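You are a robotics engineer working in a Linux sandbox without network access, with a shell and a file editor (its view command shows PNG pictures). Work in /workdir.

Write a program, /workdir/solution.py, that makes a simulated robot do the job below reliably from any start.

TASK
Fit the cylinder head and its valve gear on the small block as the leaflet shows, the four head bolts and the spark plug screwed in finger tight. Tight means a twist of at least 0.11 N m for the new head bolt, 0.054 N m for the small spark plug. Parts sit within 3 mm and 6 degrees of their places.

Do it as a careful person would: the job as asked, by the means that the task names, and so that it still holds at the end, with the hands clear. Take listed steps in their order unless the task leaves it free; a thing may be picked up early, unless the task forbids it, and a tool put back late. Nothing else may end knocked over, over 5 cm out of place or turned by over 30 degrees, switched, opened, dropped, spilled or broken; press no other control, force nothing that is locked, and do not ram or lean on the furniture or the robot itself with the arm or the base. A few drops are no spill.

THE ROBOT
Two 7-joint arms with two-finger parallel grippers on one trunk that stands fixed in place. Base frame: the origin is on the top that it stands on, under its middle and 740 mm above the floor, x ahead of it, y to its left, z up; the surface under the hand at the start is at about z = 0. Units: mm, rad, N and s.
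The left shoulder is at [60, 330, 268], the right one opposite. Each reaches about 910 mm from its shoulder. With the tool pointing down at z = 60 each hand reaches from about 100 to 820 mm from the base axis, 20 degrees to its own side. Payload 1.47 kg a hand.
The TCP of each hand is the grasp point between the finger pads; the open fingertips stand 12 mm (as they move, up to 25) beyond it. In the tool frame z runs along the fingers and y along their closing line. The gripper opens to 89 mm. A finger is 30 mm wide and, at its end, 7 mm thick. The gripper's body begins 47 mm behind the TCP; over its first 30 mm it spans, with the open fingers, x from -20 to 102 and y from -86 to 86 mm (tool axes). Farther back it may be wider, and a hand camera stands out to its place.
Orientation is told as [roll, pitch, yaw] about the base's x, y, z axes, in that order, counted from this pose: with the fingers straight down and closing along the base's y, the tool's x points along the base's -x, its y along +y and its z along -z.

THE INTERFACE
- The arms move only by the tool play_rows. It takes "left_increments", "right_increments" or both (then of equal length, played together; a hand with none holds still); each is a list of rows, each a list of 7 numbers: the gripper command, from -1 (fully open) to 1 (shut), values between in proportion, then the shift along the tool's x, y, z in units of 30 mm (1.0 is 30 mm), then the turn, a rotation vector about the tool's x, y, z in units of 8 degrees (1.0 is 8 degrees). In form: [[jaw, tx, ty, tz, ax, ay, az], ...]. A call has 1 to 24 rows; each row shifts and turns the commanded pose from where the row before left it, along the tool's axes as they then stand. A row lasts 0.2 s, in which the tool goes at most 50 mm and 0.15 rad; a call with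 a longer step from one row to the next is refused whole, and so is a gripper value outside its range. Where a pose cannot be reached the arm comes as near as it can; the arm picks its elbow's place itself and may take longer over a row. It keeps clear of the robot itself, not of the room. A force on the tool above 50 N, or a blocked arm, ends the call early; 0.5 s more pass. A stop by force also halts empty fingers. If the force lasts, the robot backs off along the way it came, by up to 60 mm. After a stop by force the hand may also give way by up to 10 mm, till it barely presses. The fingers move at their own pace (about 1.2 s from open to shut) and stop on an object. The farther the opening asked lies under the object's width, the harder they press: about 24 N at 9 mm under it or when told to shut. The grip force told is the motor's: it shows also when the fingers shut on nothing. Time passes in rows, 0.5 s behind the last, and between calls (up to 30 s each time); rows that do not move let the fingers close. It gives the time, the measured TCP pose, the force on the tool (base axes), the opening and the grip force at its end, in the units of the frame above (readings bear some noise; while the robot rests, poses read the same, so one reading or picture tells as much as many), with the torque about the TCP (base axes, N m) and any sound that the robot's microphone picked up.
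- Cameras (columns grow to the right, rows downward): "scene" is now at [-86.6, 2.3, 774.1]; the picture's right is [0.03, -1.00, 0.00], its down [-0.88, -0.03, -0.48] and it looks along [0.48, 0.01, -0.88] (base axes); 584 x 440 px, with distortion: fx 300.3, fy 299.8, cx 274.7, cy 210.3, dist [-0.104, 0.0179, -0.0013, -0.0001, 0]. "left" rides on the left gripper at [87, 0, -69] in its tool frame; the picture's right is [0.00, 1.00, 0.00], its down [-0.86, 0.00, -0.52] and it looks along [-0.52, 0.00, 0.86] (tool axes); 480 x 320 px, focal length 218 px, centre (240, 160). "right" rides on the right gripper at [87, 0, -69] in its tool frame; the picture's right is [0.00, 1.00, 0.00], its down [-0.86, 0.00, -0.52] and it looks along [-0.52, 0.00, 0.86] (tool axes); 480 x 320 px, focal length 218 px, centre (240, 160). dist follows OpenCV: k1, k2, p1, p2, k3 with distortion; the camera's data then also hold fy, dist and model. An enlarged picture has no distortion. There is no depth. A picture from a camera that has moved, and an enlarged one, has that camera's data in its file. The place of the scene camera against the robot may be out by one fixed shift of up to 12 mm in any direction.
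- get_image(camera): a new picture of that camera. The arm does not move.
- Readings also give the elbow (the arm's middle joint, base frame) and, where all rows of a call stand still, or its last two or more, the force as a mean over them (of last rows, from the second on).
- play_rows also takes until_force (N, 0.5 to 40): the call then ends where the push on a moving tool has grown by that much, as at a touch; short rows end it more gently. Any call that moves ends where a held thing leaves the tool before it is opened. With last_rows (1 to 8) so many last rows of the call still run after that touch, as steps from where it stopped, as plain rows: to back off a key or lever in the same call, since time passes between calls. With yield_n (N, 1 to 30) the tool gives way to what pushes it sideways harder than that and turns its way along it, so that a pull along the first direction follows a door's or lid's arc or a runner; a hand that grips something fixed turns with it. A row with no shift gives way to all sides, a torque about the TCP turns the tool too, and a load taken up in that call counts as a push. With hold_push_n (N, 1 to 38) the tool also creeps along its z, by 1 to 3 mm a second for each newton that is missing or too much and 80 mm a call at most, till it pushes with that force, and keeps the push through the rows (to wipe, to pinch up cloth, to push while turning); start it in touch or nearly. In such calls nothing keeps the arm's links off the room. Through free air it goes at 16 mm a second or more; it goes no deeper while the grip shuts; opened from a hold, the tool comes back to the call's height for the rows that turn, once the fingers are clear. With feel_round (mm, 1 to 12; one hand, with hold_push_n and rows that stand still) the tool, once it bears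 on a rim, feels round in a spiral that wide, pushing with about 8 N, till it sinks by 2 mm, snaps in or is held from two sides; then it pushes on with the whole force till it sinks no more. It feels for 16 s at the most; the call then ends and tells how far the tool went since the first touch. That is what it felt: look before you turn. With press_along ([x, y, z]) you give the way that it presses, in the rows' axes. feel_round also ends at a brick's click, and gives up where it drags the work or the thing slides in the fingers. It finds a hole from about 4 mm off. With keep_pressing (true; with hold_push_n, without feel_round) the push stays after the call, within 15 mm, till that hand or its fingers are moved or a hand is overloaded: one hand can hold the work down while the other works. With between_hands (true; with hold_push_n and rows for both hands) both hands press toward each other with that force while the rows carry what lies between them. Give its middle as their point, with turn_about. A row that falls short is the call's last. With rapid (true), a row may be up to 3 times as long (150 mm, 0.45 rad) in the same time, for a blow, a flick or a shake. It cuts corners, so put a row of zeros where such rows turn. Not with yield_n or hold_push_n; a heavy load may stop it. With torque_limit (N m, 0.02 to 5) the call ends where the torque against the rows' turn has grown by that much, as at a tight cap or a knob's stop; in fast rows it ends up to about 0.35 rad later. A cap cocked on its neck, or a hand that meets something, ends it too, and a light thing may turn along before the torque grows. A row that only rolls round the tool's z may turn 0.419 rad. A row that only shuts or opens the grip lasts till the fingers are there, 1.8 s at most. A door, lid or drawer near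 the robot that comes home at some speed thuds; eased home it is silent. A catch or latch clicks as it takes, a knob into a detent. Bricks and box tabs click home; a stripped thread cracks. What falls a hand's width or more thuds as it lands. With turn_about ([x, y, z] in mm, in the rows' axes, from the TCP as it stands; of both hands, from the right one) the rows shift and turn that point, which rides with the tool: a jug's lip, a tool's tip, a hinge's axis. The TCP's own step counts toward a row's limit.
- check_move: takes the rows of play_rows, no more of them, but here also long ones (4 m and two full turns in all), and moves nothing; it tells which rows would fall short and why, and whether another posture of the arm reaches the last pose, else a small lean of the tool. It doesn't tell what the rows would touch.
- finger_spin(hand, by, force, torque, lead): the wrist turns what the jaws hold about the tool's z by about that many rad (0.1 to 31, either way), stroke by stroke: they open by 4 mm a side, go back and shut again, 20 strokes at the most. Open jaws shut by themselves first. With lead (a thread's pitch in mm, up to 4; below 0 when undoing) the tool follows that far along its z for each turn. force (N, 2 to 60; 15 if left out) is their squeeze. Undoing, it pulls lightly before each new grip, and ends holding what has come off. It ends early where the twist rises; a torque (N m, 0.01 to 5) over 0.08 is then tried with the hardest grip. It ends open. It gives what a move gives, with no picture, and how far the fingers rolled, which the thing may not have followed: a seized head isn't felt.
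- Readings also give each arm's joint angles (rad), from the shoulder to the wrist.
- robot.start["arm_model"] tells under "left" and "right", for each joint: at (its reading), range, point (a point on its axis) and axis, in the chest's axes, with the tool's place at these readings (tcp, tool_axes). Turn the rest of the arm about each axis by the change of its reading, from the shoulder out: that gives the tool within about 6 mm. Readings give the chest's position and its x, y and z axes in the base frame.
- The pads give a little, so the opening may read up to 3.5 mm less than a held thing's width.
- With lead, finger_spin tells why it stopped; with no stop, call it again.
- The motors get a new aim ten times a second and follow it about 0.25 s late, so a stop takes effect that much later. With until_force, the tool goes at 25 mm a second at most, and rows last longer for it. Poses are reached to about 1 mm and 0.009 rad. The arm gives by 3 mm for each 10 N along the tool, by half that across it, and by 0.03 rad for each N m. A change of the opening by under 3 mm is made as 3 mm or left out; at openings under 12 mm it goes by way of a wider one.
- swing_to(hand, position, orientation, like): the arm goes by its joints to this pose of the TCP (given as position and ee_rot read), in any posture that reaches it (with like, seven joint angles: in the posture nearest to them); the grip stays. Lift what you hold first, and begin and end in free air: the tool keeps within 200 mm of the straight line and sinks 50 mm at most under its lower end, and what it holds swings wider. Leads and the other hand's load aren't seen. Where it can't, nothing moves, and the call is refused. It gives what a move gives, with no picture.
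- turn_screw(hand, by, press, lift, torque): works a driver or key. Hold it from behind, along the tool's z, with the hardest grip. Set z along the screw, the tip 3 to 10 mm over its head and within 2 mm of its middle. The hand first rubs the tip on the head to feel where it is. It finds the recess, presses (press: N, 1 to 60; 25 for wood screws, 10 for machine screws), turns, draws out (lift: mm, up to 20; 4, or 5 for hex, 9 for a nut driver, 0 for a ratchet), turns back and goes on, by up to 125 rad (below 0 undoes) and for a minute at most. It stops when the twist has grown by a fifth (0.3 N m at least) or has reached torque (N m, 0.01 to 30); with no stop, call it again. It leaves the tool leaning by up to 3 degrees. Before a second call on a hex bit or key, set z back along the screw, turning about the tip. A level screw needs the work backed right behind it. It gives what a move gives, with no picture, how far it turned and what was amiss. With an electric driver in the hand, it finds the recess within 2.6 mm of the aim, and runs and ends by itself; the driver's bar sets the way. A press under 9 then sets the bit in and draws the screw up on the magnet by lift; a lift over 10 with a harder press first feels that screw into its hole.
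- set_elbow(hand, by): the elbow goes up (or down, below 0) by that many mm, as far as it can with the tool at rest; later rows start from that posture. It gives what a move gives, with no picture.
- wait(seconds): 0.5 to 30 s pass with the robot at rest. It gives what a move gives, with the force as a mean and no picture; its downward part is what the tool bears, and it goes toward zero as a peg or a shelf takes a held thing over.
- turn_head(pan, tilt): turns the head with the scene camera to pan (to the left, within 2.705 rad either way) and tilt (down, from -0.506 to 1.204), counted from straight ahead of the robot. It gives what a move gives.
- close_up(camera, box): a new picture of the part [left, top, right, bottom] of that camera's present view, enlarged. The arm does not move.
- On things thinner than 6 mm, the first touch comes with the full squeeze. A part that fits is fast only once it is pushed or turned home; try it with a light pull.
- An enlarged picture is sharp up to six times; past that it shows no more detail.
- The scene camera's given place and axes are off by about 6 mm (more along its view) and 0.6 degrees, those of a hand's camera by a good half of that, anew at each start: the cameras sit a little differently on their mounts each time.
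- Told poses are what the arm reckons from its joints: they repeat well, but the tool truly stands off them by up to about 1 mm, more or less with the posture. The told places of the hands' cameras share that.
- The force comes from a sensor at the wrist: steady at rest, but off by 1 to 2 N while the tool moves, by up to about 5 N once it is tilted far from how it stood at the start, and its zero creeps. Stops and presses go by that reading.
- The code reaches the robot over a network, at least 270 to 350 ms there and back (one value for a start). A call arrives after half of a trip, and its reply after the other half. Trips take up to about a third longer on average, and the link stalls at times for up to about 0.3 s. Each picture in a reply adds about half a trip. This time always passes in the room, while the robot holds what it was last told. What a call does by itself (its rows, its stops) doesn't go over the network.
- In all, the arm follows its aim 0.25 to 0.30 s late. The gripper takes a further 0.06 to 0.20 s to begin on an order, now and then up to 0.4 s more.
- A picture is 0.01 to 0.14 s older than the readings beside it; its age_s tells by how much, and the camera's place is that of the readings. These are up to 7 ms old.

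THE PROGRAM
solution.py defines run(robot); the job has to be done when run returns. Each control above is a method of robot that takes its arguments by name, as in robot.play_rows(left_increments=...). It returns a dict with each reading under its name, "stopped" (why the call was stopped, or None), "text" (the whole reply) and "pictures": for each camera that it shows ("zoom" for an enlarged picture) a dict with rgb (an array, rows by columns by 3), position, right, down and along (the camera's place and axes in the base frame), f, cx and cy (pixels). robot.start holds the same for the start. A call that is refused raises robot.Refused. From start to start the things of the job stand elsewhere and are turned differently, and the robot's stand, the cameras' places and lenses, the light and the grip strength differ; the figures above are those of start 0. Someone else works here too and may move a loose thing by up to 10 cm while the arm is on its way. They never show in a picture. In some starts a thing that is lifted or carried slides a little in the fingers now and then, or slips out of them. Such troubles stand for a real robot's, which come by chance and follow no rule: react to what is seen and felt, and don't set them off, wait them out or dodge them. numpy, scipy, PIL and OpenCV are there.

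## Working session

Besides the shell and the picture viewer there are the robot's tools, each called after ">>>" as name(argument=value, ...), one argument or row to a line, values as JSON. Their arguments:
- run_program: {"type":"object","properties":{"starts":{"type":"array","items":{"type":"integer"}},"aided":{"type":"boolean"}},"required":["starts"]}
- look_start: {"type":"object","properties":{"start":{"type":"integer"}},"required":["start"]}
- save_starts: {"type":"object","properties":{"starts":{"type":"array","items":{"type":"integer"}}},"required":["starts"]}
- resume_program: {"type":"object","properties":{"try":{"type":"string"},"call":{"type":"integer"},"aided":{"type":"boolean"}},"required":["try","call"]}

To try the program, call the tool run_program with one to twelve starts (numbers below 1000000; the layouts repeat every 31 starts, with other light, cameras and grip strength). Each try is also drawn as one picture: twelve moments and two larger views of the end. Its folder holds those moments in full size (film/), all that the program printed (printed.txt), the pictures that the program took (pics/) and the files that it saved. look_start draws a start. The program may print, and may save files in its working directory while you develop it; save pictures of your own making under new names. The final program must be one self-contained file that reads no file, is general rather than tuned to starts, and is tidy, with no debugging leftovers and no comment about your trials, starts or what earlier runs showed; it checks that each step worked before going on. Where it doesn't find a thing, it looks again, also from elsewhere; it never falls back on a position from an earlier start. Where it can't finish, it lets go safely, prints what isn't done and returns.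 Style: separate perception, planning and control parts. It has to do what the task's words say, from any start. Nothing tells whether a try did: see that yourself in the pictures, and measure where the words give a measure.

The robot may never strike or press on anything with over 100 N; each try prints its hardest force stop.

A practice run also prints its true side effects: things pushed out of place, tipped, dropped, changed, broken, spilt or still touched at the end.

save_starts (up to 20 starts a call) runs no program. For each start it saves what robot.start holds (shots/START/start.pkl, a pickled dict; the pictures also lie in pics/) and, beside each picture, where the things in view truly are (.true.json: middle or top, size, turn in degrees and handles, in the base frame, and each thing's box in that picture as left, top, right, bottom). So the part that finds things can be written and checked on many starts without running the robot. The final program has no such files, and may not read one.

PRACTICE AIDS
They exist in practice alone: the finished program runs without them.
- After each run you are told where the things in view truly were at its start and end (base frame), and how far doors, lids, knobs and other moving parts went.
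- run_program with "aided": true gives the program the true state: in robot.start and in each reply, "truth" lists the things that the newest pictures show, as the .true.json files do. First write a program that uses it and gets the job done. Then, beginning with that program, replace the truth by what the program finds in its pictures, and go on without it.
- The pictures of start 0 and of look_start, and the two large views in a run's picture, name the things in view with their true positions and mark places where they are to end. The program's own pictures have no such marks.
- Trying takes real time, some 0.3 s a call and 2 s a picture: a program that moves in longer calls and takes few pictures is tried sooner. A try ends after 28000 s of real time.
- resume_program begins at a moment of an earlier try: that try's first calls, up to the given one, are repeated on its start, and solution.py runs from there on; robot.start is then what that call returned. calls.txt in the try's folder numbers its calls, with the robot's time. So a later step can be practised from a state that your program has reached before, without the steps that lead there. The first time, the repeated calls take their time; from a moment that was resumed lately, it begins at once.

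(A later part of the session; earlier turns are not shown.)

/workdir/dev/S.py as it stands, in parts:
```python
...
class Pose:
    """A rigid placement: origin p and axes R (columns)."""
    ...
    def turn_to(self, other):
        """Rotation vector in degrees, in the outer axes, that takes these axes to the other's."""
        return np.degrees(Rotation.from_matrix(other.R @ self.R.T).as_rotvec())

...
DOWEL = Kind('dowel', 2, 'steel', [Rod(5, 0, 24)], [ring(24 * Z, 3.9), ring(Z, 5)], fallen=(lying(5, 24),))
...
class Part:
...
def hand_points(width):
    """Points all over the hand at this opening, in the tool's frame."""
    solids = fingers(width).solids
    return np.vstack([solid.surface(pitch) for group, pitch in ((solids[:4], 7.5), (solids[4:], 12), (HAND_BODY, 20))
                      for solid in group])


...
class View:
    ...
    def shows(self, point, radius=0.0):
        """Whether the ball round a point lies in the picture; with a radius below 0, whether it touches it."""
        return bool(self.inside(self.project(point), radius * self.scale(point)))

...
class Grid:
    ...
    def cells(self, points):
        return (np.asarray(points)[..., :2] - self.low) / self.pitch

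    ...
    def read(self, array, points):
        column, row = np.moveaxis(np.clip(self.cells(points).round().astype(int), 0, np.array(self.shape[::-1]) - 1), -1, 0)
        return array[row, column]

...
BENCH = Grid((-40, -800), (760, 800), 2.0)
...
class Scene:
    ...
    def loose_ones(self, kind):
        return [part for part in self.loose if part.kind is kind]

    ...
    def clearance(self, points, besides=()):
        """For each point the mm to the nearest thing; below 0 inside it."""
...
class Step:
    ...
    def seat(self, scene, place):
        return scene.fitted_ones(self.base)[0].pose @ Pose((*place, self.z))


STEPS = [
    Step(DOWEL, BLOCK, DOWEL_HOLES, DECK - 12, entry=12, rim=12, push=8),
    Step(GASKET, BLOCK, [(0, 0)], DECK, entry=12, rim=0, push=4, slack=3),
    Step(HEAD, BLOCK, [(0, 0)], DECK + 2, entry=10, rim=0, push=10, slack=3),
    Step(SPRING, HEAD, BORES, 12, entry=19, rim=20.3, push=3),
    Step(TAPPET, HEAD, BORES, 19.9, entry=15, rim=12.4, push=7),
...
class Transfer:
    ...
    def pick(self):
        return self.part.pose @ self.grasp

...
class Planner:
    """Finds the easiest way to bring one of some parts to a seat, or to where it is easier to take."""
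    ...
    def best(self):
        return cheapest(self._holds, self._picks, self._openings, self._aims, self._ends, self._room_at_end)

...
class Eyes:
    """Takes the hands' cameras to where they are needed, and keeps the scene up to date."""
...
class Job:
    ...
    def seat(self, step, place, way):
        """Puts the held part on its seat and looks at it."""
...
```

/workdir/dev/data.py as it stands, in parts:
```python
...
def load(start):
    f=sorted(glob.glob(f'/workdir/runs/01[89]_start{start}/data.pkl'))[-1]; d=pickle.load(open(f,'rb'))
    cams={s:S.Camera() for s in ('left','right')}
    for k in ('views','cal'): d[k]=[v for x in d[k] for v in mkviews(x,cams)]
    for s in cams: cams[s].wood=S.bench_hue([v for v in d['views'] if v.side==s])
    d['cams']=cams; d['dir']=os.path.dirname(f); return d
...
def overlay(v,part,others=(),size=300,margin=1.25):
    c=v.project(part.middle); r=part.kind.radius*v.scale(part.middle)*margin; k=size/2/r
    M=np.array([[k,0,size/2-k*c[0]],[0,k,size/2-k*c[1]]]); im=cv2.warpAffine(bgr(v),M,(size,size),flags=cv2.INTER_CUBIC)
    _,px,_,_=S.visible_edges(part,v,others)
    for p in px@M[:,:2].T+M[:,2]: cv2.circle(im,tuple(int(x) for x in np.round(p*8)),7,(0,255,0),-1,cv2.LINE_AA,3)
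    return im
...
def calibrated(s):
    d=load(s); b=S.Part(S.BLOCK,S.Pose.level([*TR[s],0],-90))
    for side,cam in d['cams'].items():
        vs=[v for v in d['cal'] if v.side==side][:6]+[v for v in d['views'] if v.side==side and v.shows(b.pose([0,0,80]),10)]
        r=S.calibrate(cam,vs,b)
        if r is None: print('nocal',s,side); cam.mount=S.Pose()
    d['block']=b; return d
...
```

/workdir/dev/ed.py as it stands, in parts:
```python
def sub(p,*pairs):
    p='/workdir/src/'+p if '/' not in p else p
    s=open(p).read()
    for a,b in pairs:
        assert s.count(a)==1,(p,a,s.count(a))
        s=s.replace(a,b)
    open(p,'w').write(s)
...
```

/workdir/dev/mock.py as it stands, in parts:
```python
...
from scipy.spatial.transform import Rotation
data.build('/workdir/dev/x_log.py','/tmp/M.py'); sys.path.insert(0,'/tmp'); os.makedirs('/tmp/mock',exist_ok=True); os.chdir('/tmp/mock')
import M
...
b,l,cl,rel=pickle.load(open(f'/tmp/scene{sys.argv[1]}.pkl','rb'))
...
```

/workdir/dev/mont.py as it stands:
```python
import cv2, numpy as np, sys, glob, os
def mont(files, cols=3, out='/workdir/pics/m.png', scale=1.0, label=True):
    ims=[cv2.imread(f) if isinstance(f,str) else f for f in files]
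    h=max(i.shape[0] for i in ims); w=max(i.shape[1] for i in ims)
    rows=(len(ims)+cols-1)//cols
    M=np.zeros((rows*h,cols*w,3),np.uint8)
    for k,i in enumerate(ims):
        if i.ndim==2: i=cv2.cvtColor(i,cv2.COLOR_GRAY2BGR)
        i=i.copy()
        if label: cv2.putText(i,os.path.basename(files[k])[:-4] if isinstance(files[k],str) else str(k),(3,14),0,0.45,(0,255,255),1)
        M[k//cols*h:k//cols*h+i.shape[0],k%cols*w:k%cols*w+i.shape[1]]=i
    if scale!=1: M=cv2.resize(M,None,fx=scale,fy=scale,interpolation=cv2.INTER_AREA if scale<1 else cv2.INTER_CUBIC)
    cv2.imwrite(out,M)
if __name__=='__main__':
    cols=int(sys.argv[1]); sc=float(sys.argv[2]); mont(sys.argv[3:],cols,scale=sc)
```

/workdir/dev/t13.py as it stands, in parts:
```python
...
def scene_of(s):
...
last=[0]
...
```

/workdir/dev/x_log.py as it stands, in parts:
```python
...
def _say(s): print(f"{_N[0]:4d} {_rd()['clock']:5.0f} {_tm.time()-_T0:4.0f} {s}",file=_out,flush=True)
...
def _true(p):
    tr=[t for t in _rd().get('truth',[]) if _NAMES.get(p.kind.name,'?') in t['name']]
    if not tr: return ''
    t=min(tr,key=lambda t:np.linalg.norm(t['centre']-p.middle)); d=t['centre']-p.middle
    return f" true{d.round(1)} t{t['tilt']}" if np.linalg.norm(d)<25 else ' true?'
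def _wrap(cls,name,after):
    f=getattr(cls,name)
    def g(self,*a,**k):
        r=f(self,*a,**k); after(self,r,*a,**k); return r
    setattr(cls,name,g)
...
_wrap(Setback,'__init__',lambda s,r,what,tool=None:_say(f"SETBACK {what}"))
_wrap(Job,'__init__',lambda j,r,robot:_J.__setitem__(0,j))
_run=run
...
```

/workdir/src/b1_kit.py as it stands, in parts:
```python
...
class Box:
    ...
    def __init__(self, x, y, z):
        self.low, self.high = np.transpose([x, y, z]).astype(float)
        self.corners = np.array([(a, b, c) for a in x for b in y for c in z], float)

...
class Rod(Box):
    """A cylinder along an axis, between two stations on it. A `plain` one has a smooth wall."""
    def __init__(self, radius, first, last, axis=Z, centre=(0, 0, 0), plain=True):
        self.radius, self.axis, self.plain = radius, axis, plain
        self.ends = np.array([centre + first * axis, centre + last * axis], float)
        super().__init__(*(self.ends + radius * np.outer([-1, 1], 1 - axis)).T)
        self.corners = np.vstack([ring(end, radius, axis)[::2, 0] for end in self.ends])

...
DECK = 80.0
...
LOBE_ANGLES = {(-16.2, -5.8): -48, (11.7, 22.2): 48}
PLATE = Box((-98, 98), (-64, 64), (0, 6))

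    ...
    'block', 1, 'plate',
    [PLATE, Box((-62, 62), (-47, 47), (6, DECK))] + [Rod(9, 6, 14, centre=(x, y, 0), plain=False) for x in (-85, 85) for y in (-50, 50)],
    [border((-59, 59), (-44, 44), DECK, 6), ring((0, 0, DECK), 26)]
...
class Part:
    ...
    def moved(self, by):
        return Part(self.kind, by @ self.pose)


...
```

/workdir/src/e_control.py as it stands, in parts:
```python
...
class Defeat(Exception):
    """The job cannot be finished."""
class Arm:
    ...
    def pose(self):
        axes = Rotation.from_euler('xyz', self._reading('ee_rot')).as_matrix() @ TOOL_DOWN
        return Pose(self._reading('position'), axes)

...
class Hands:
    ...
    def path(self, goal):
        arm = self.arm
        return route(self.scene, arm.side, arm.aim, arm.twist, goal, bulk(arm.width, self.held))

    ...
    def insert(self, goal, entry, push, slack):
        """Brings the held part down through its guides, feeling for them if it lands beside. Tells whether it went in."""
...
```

```bash
cd /workdir; cat dev/t13.py; cat dev/data.py; ls runs | tail -20; nproc; free -g
```

```text
import sys; sys.path.insert(0,'/workdir/dev')
from data import *
from S import *
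import S
def scene_of(s):
    f=f'/tmp/scene{s}.pkl'
    sc=Scene()
    if os.path.exists(f):
        b,l,sc.clutter,sc.relief=pickle.load(open(f,'rb')); sc.block=mkpart(b); sc.loose=[mkpart(x) for x in l]; return sc
    d=calibrated(s); sc.find_block(d['views']); sc.take_stock(d['views'])
    dp=lambda p:(p.kind.name,p.pose.p,p.pose.R)
    pickle.dump((dp(sc.block),[dp(p) for p in sc.loose],sc.clutter,sc.relief),open(f,'wb'))
    for p in sc.loose:
        tr=[np.array(x['centre']) for x in d['truth'] if NAMES[p.kind.name] in x['name']]
        if len(tr)>=p.kind.count and min(apart(p.middle,c) for c in tr)>3: print('WRONG',p.kind.name,p.middle)
    return sc
last=[0]
def cheap(*stages):
    from heapq import heappop,heappush
    queue, serial = [(0.0, 0, 0, None)], 0
    while queue:
        cost, _, depth, choice = heappop(queue)
        if depth == len(stages): last[0]=cost; return choice
        for extra, option in stages[depth](choice):
            if np.isfinite(extra): serial += 1; heappush(queue, (cost + extra, serial, depth + 1, option))
S.cheapest=cheap
if __name__=='__main__':
  for s in map(int,sys.argv[1:]):
    t=time.time(); sc=scene_of(s); print('==',s,len(sc.loose),sc.block.pose.p.round(),f'{time.time()-t:.0f}s'); side='left'; row=''
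    for step in STEPS:
        for place in step.places:
            for n in range(4):
                t=time.time(); seat=step.seat(sc,place)
                w=Planner(sc,step,seat,sc.loose_ones(step.kind),{x:8*(x!=side) for x in SIDE_SIGN},[],n).best()
                if w is None: print('NO WAY',step.kind.name); sc.fitted.append(Part(step.kind,seat)); break
                side=w.side; pl=w.place(step,seat); dt=time.time()-t
                if last[0]>60 or w.lean or dt>4: print(f'  {step.kind.name} {side} cost{last[0]:.0f} d{apart(w.part.middle,SHOULDER[side]):.0f} lean{w.lean} hold{holds_of(w.part).index(w.hold)} open{w.opening} pick s{strain(side,w.pick):.0f} c{crowding(sc,w.pick,w.opening,[w.part]):.0f} place s{strain(side,pl):.0f} c{crowding(sc,pl.shifted(2*Z),w.hold.width+6,[w.part]):.0f} t{pl.tilt:.0f}',w.spot and w.spot.p,f'{dt:.1f}s')
                else: row+=f' {step.kind.name[:3]}{side[0].upper()}{last[0]:.0f}'
                if w.spot: w.part.pose=w.spot; continue
                sc.loose.remove(w.part); sc.fitted.append(Part(step.kind,seat@w.turn)); break
        if step.thread:
            for p in sc.fitted_ones(step.kind): r=screw_grasp(sc,step,p,{x:8*(x!=side) for x in SIDE_SIGN}); row+=f' T{r and r[0][0]}{last[0]:.0f}'
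    print(row,flush=True)
import sys,pickle,glob,os,importlib.util,time,numpy as np,cv2
sys.path.insert(0,'/workdir/dev')
from mont import mont
def build(tail=None,out='/workdir/dev/S.py'):
    src=''.join(open(f).read() for f in sorted(glob.glob('/workdir/src/*.py')))
    if tail: src+=open(tail).read()
    open(out,'w').write(src)
if __name__=='__main__':
    build(sys.argv[1] if len(sys.argv)>1 else None,'/workdir/solution.py'); sys.exit()
build()
import S
np.set_printoptions(precision=2,suppress=True,linewidth=160)
def mkviews(d,cams):
    out=[]; H,W=d['rgb'].shape[:2]; R=d['told']['R']
    for r in range(0,H,320):
        for c in range(0,W,480):
            v=S.View(dict(rgb=np.ascontiguousarray(d['rgb'][r:r+320,c:c+480]),f=d['f'],cx=d['centre'][0]+.5-c,cy=d['centre'][1]+.5-r,position=d['told']['p'],right=R[:,0],down=R[:,1],along=R[:,2]),cams[d['side']],S.Part(S.fingers(89),S.Pose(**d['tool'])))
            v.side=d['side']; out.append(v)
    return out
def load(start):
    f=sorted(glob.glob(f'/workdir/runs/01[89]_start{start}/data.pkl'))[-1]; d=pickle.load(open(f,'rb'))
    cams={s:S.Camera() for s in ('left','right')}
    for k in ('views','cal'): d[k]=[v for x in d[k] for v in mkviews(x,cams)]
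    for s in cams: cams[s].wood=S.bench_hue([v for v in d['views'] if v.side==s])
    d['cams']=cams; d['dir']=os.path.dirname(f); return d
def bgr(v): return np.ascontiguousarray(v.rgb[:,:,::-1])
def overlay(v,part,others=(),size=300,margin=1.25):
    c=v.project(part.middle); r=part.kind.radius*v.scale(part.middle)*margin; k=size/2/r
    M=np.array([[k,0,size/2-k*c[0]],[0,k,size/2-k*c[1]]]); im=cv2.warpAffine(bgr(v),M,(size,size),flags=cv2.INTER_CUBIC)
    _,px,_,_=S.visible_edges(part,v,others)
    for p in px@M[:,:2].T+M[:,2]: cv2.circle(im,tuple(int(x) for x in np.round(p*8)),7,(0,255,0),-1,cv2.LINE_AA,3)
    return im
TR={0:(335,-20),1:(335,-20),2:(335,180),3:(335,30),4:(285,-70),5:(235,230),6:(285,130),7:(285,230),8:(335,-20),9:(285,130),10:(335,-220),11:(335,-120)}
NAMES={'head':'cylinder head','gasket':'head gasket','camshaft':'short camshaft','cap':'camshaft cap','bolt':'head bolt','plug':'spark plug','washer':'head washer','tappet':'tappet','spring':'valve spring','dowel':'head dowel'}
def calibrated(s):
    d=load(s); b=S.Part(S.BLOCK,S.Pose.level([*TR[s],0],-90))
    for side,cam in d['cams'].items():
        vs=[v for v in d['cal'] if v.side==side][:6]+[v for v in d['views'] if v.side==side and v.shows(b.pose([0,0,80]),10)]
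        r=S.calibrate(cam,vs,b)
        if r is None: print('nocal',s,side); cam.mount=S.Pose()
    d['block']=b; return d
KINDS={k.name:k for k in (S.BLOCK,*S.LOOSE_KINDS)}
def mkpart(t): return S.Part(KINDS[t[0]],S.Pose(t[1],t[2]))
def mkv(d):
    R=d['told']['R']; return S.View(dict(rgb=d['rgb'],f=d['f'],cx=d['centre'][0]+.5,cy=d['centre'][1]+.5,position=d['told']['p'],right=R[:,0],down=R[:,1],along=R[:,2]),S.Camera(S.Pose(**d['mount']),d['wood']),S.Part(S.fingers(d['width']),S.Pose(**d['hand'])))
def log(run):
    L=pickle.load(open(glob.glob(f'/workdir/runs/{run}*/log.pkl')[0],'rb'))
    for r in L:
        if 'views' in r: r['views']=[mkv(v) for v in r['views']]
        if 'part' in r: r['part']=mkpart(r['part']); r['others']=[mkpart(o) for o in r['others']]
    return L
def views(run):
    f=open(glob.glob(f'/workdir/runs/{run}*/views.pkl')[0],'rb'); out={}
    while True:
        try: d=pickle.load(f)
        except Exception: break
        out[d['n']]=d
    return out
def vw(d):
    v=mkv(dict(d,rgb=cv2.imdecode(d['jpg'],1))); v.parts=[mkpart(p) for p in d['parts']]; v.held=d['held'] and mkpart(d['held']); v.d=d; return v
019_start8
019_start9
020_start0
021_start1
021_start2
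021_start3
021_start4
021_start5
021_start6
021_start7
021_start9
022_start1
022_start2
022_start3
022_start4
022_start5
022_start6
022_start7
022_start9
023_start5
2
               total        used        free      shared  buff/cache   available
Mem:               3           0           3           0           0           3
Swap:              0           0           0
```

View /workdir/start0/pics/000_scene.png

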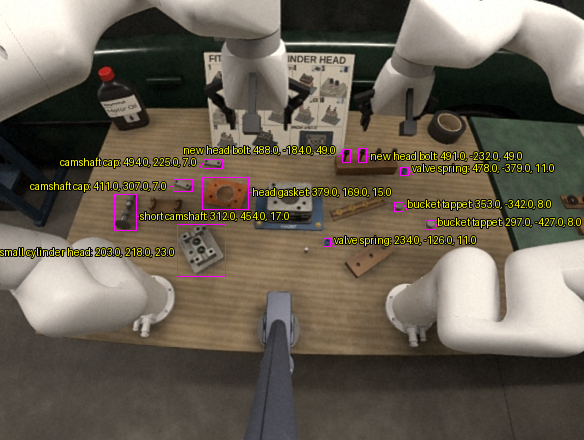

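```bash
cd /workdir; cat > dev/t26.py <<'E'
from t13 import *
sc=scene_of(0)
for p in sc.loose_ones(DOWEL): print(p.middle)
print(sc.block.pose.p)
step=STEPS[0]
for d in sc.loose_ones(DOWEL):
    w=Planner(sc,step,step.seat(sc,step.places[0]),[d],{'left':0,'right':0},[],0).best()
    pts=hand_points(w.opening); room=sc.clearance(w.pick(pts),[w.part]); room2=sc.clearance(w.pick(pts),[])
    print(last[0],w.side,w.lean,w.opening,w.pick.p,w.pick.yaw,room.min(),pts[room.argmin()],w.pick(pts[room.argmin()]),room2.min(), w.spot and w.spot.p)
im=np.zeros((*BENCH.shape,3),np.uint8)
h=(sc.relief<0).sum(2); im[...]=(h*20)[...,None]
for p in sc.parts: cv2.circle(im,tuple(BENCH.cells(p.middle).round().astype(int)),2,(0,0,255),-1)
cv2.imwrite('pics/m.png',np.ascontiguousarray(im.transpose(1,0,2)[::-1,::-1]))
E
python3 dev/t26.py
```

```text
[386.91   4.19  18.  ]
[207.87 -67.77  12.  ]
[335.5  -20.24   0.  ]
395.8998151217136 right 0 22 [397.93   4.15  44.82] 180.0 -1.6765764185525427 [-17.   -30.5  -28.08] [380.93  34.65  72.9 ] -1.6765764185525427 None
1.6101155910949794 right 0 22 [207.89 -67.81  38.82] -120.00000000000001 14.901658553526971 [-15.   -18.    24.92] [184.8 -71.8  13.9] 5.999999999999993 None
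```

View /workdir/pics/m.png

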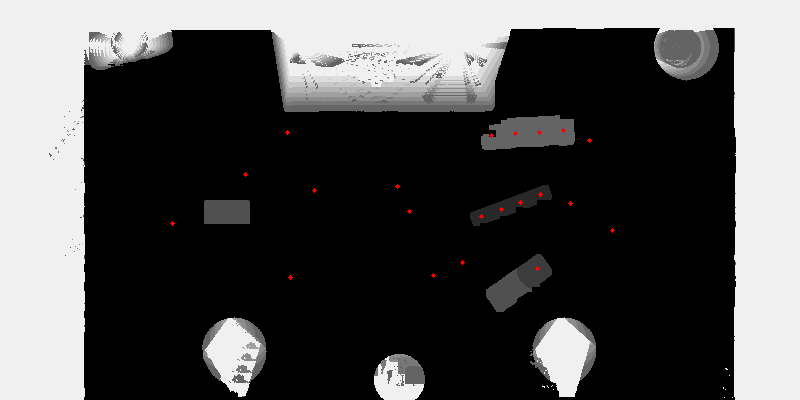

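```bash
cd /workdir; ls runs/020_start0 runs/018_start0 runs/019_start0 2>/dev/null | head -30; python3 - <<'E'
import sys; sys.path.insert(0,'/workdir/dev')
from data import *
d=calibrated(0)
print([ (t['name'],t['centre']) for t in d['truth']])
p=S.Part(S.DOWEL,S.Pose([386.9,4.2,6]))
ims=[overlay(v,p,[d['block']],300,3) for v in d['views']+d['cal'] if v.shows(p.middle,5)]
print(len(ims)); mont(ims[:12],4) if False else None
rows=[np.hstack((ims+[ims[0]*0]*4)[i:i+4]) for i in range(0,min(len(ims),12),4)]
cv2.imwrite('pics/m.png',np.vstack(rows))
E
```

```text
runs/018_start0:
calls.txt
data.pkl
film
film.png
pics
printed.txt
solution.py

runs/020_start0:
calls.txt
film
film.png
log.pkl
log.txt
pics
printed.txt
solution.py
[('head dowel', [208.0, -68.0, 12.0]), ('head gasket', [379.0, 169.0, 15.0]), ('small cylinder head', [203.0, 218.0, 23.0]), ('valve spring', [478.0, -379.0, 11.0]), ('bucket tappet', [297.0, -427.0, 8.0]), ('valve spring', [234.0, -126.0, 11.0]), ('bucket tappet', [353.0, -342.0, 8.0]), ('short camshaft', [312.0, 454.0, 17.0]), ('camshaft cap', [494.0, 225.0, 7.0]), ('camshaft cap', [411.0, 307.0, 7.0]), ('head washer', [325.0, -164.0, 16.0]), ('head washer', [340.0, -203.0, 16.0]), ('head washer', [355.0, -242.0, 16.0]), ('head washer', [369.0, -281.0, 16.0]), ('new head bolt', [488.0, -184.0, 49.0]), ('new head bolt', [491.0, -232.0, 49.0]), ('head dowel', [387.0, 4.0, 20.0])]
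16
```

View /workdir/pics/m.png

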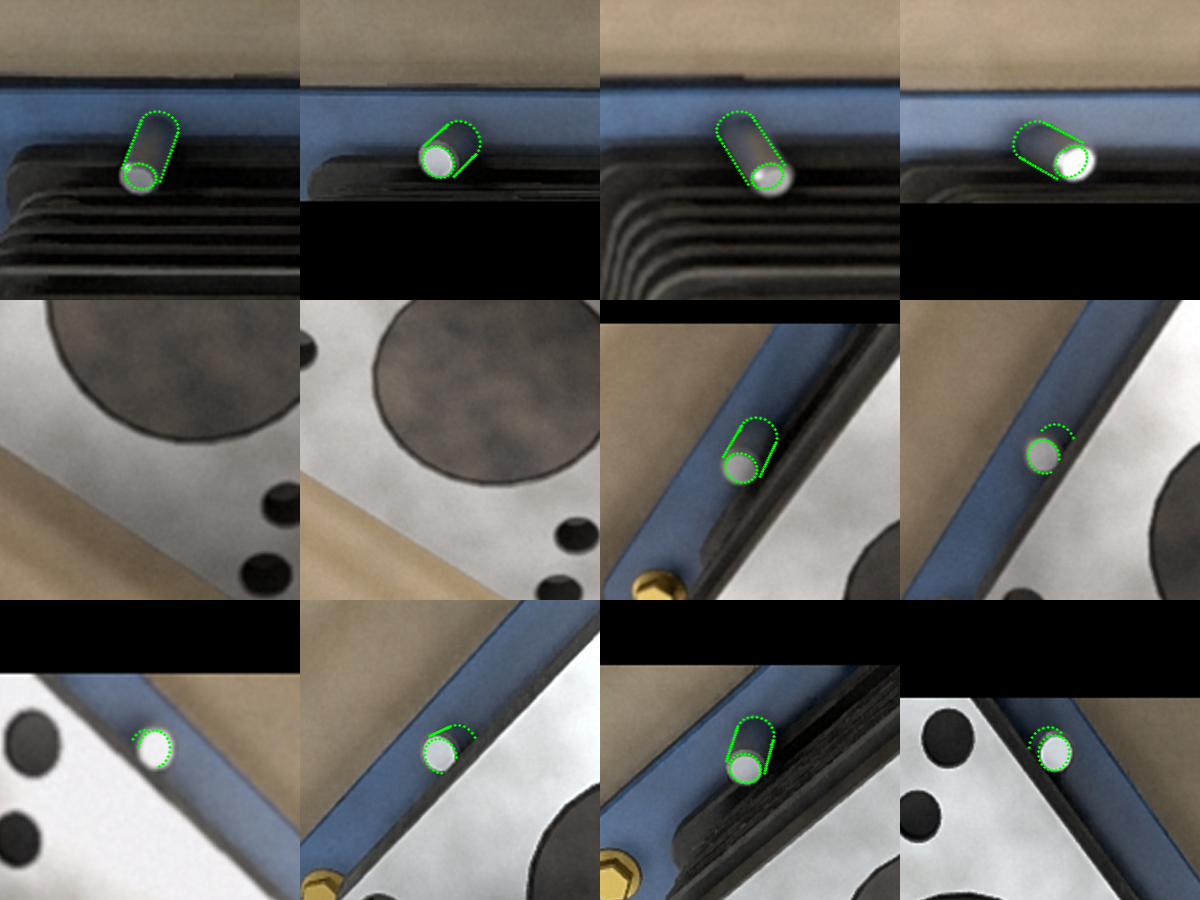

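```bash
cd /workdir; head -30 runs/020_start0/log.txt | cut -c1-220; python3 - <<'E'
import json,glob
base={'head dowel':12,'valve spring':11,'bucket tappet':8,'camshaft cap':7,'small cylinder head':23}
for s in range(21):
    seen=set()
    for f in glob.glob(f'/workdir/shots/{s}/pics/*.true.json'):
        d=json.load(open(f))
        for t in (d if isinstance(d,list) else d.get('things',[])):
            c=t.get('centre') or t.get('middle')
            if t['name'] in base and abs(c[2]-base[t['name']])>0.6 and (t['name'],tuple(c)) not in seen:
                seen.add((t['name'],tuple(c))); print(s,t['name'],c,t.get('tilt'))
E
```

```text
   129   89 way      dowel left cost2 yaw105 tw-5 tilt0 g[ 0.  0. 39.] open22
   169   92 hover    dowel [207.9 -68.2  12. ] w22.3 true[0.1 0.2 0. ] t0
   174   94 gripped  dowel [207.9 -68.2  12. ] w9.9 true[0.1 0.2 0. ] t0
   176   95 lifted   dowel [208.4 -68.4  42.1] w9.9 true[-0.4  0.4 -0.1] t0
   179   97 entry    dowel [371.1  24.3  96.3] w9.9 true[-1.1  0.7 -0.3] t0
   183   99 pressed  left=0.2 aside=[0.43 0.06]
   190  101 placed   dowel [370.   25.   80.2] w16.7 true[-0.   0.  -0.2] t0 seen=True off[-0.2  0.2  0.2] yaw119.9
   190  103 way      dowel left cost316 yaw180 tw44 tilt0 g[11. -0. 39.] open22
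   199  106 hover    dowel [386.7   3.3  18. ] w22.0 true[0.3 0.7 2. ] t0
   210  110 gripped  dowel [386.7   3.3  18. ] w9.9 true[ 0.3 -0.3  2. ] t1
   212  111 lifted   dowel [386.    3.5  48. ] w9.9 true[ 1.  -0.5  1. ] t1
   215  113 entry    dowel [299.9 -44.2  95.8] w9.9 true[ 0.1 -0.8  1.2] t1
   222  116 pressed  left=8.0 aside=[-0.04  0.05]
   225  117 pressed  left=1.2 aside=[-0.04  0.15]
   227  118 pressed  left=-1.6 aside=[-0.04  0.45]
   233  121 placed   dowel [299.2 -44.3  78.5] w16.7 true[0.8 0.3 1.5] t0 seen=True off[ 0.  -0.8 -1.5] yaw30.2
   233  122 way      gasket left cost10 yaw79 tw-73 tilt0 g[  0. -33.  22.] open35
   241  125 hover    gasket [378.4 168.7  15. ] w34.7 true[0.6 0.3 0. ] t0
   248  128 gripped  gasket [378.4 168.7  15. ] w23.2 true[-0.4  0.3  0. ] t0
   250  129 lifted   gasket [378.4 169.3  44.9] w23.2 true[-0.4 -0.3  0.1] t0
   254  132 entry    gasket [334.5 -20.5  97.8] w23.2 true[-0.5  0.5 -0.8] t0
   258  134 pressed  left=0.6 aside=[ 0.47 -0.15]
   261  135 pressed  left=0.6 aside=[ 0.47 -0.15]
   266  138 placed   gasket [334.4 -21.2  81.6] w30.4 true[-0.4  0.2 -0.6] t0 seen=True off[ 1.  -0.5  0.6] yaw-0.6
   273  141 way      head right cost8 yaw-145 tw-40 tilt0 g[ 0.  0. 47.] open42
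   290  149 hover    head [203.7 218.1  23. ] w42.5 true[-0.7 -0.1  0. ] t0
   295  151 gripped  head [203.7 218.1  23. ] w30.7 true[-0.7 -0.1  0. ] t0
   297  153 lifted   head [203.1 217.7  52.7] w30.7 true[-0.1  0.3  0.3] t0
   300  156 entry    head [334.3 -20.6 119. ] w30.7 true[-0.3 -0.4  0. ] t0
   307  169 pressed  left=-0.5 aside=[0.43 0.87]
18 head dowel [323.0, -44.0, 20.0] 0
```

```bash
cd /workdir; cat dev/ed.py; cat dev/mock.py | head -80; cd dev; python3 - <<'E'
from ed import *
sub('b1_kit.py',("PLATE = Box((-98, 98), (-64, 64), (0, 6))","PLATE = Box((-98, 98), (-64, 64), (0, 8))"),
 ("[PLATE, Box((-62, 62), (-47, 47), (6, DECK))] + [Rod(9, 6, 14, centre=(x, y, 0), plain=False) for x in (-85, 85) for y in (-50, 50)],",
  "[PLATE, Box((-62, 62), (-47, 47), (8, DECK))]\n    + [Rod(9, 8, 16, centre=(x, y, 0), plain=False) for x in (-85, 85) for y in (-50, 50)],"))
s=open('x_log.py').read()
s=s.replace("_wrap(Job,'__init__'","""_watch0=Eyes.watch_load
def _watch(e,hold):
    a=e.hands.held.pose; _watch0(e,hold); b=e.hands.held.pose
    if np.linalg.norm(a.p-b.p)+np.linalg.norm(a.turn_to(b))>0.01: _say(f"  SLID #{_N[1]} {(b.p-a.p).round(1)} {a.turn_to(b).round(1)}{_true(e.hands.held.moved(e.hands.arm.pose))}")
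Eyes.watch_load=_watch
Defeat.__init__=lambda s,what:(Exception.__init__(s,what),_say(f"DEFEAT {what}"))[0]
_wrap(Job,'__init__'""")
open('x_log.py','w').write(s)
E
cd ..; (time timeout 550 python3 dev/mock.py 7) 2>&1 | tail -5; tail -5 /tmp/mock/log.txt
```

```text
def sub(p,*pairs):
    p='/workdir/src/'+p if '/' not in p else p
    s=open(p).read()
    for a,b in pairs:
        assert s.count(a)==1,(p,a,s.count(a))
        s=s.replace(a,b)
    open(p,'w').write(s)
def between(p,start,end,new):
    p='/workdir/src/'+p if '/' not in p else p
    s=open(p).read(); assert s.count(start)==1,(start,s.count(start))
    a=s.index(start); b=s.index(end,a+1) if end else len(s)
    open(p,'w').write(s[:a]+new+s[b:])
import sys,os; sys.path.insert(0,'/workdir/dev')
import data, pickle, numpy as np
from scipy.spatial.transform import Rotation
data.build('/workdir/dev/x_log.py','/tmp/M.py'); sys.path.insert(0,'/tmp'); os.makedirs('/tmp/mock',exist_ok=True); os.chdir('/tmp/mock')
import M
K={k.name:k for k in (M.BLOCK,*M.LOOSE_KINDS)}; mk=lambda t:M.Part(K[t[0]],M.Pose(t[1],t[2]))
b,l,cl,rel=pickle.load(open(f'/tmp/scene{sys.argv[1]}.pkl','rb'))
class Robot:
    class Refused(Exception): pass
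    def __init__(s):
        s.P={'left':M.Pose.tool((317,44,374),0),'right':M.Pose.tool((403,-227,288),0)}; s.w={'left':88.7,'right':88.7}; s.t=0; s.start=s.rd()
    def rd(s,stopped=None):
        d=dict(clock=s.t,stopped=stopped,text='',pictures={})
        for k,p in s.P.items():
            d.update({k+'_position':p.p,k+'_ee_rot':Rotation.from_matrix(p.R@M.TOOL_DOWN).as_euler('xyz'),k+'_grip_width':s.w[k],k+'_force':[0,0,0],k+'_joint angles':[0]*6+[np.radians(M.wrist_twist(k,p))*M.SIDE_SIGN[k]]})
        return d
    def play_rows(s,**k):
        side='left' if 'left_increments' in k else 'right'; rows=k[side+'_increments']; assert 1<=len(rows)<=24
        for r in rows:
            assert np.linalg.norm(r[1:4])*30<=50 and np.linalg.norm(r[4:])*8<=8.6,r
            s.P[side]=s.P[side]@M.Pose(np.array(r[1:4])*30,M.rotation(np.array(r[4:])*8,1)); s.t+=.2
            w=(1-r[0])/2*88.7; f=sys._getframe(); 
            if w<1:
                while f and f.f_code.co_name!='take': f=f.f_back
                if f: s.w[side]=f.f_locals['way'].hold.width
            else: s.w[side]=w
        if 'hold_push_n' in k:
            f=sys._getframe()
            while f and 'goal' not in f.f_locals: f=f.f_back
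            s.P[side]=f.f_locals['goal']
        return s.rd()
    def check_move(s,**k): return s.rd()
    def swing_to(s,hand,position,orientation,like): s.P[hand]=M.Pose.tool(position,np.degrees(orientation[2])); return s.rd()
    def finger_spin(s,hand,**k): s.P[hand]=s.P[hand].shifted(-7.5*M.Z); return s.rd('the twist at the wrist rose to the torque asked for')
    def close_up(s,camera,box):
        e=s.P[camera]@M.HAND_CAMERA; k=480/(box[2]-box[0]); d=s.rd()
        d['pictures']['zoom']=dict(rgb=np.full((320,480,3),120,np.uint8),f=218*k,cx=(240-box[0])*k,cy=(160-box[1])*k,position=e.p,right=e.R[:,0],down=e.R[:,1],along=e.R[:,2]); return d
M.locate=lambda part,*a,**k:(1.0,M.Part(part.kind,part.pose)); M.read_roll=lambda s,*a:s.pose; M.calibrate=lambda c,v,b:M.Part(b.kind,b.pose)
def fb(s,v): s.block=mk(b); s.clutter=cl
def ts(s,v):
    s.loose=[mk(x) for x in l]
    if len(sys.argv)>2:
        c=s.loose_ones(M.CAMSHAFT)[0]; c.pose=c.pose@M.Pose(R=M.rotation(M.X,float(sys.argv[2])))
M.Scene.find_block=fb; M.Scene.take_stock=ts; M.Scene.map_heights=lambda s,v:setattr(s,'relief',rel)
M.run(Robot())

real	0m17.669s
user	0m17.708s
sys	0m0.123s
 651   372   17   lowered left=0.0 aside[0. 0.]
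 657   373   17   placed #225 plug off[0. 0. 0.] roll0.0 ok
 665   377   17    finger_spin l [] at[258. 230. 168.] STOP=the twist at the wrist rose to the torque asked for | 
 665   377   17   screwed (True, np.float64(7.5))
 668   381   17 END []
```

```bash
cd /workdir; python3 dev/data.py dev/x_log.py; cp -r src old/src_024; df -h /workdir | tail -1; du -sh runs
```

```text
/dev/vda        252G  4.3G   77G   6% /
2.7G	runs
```

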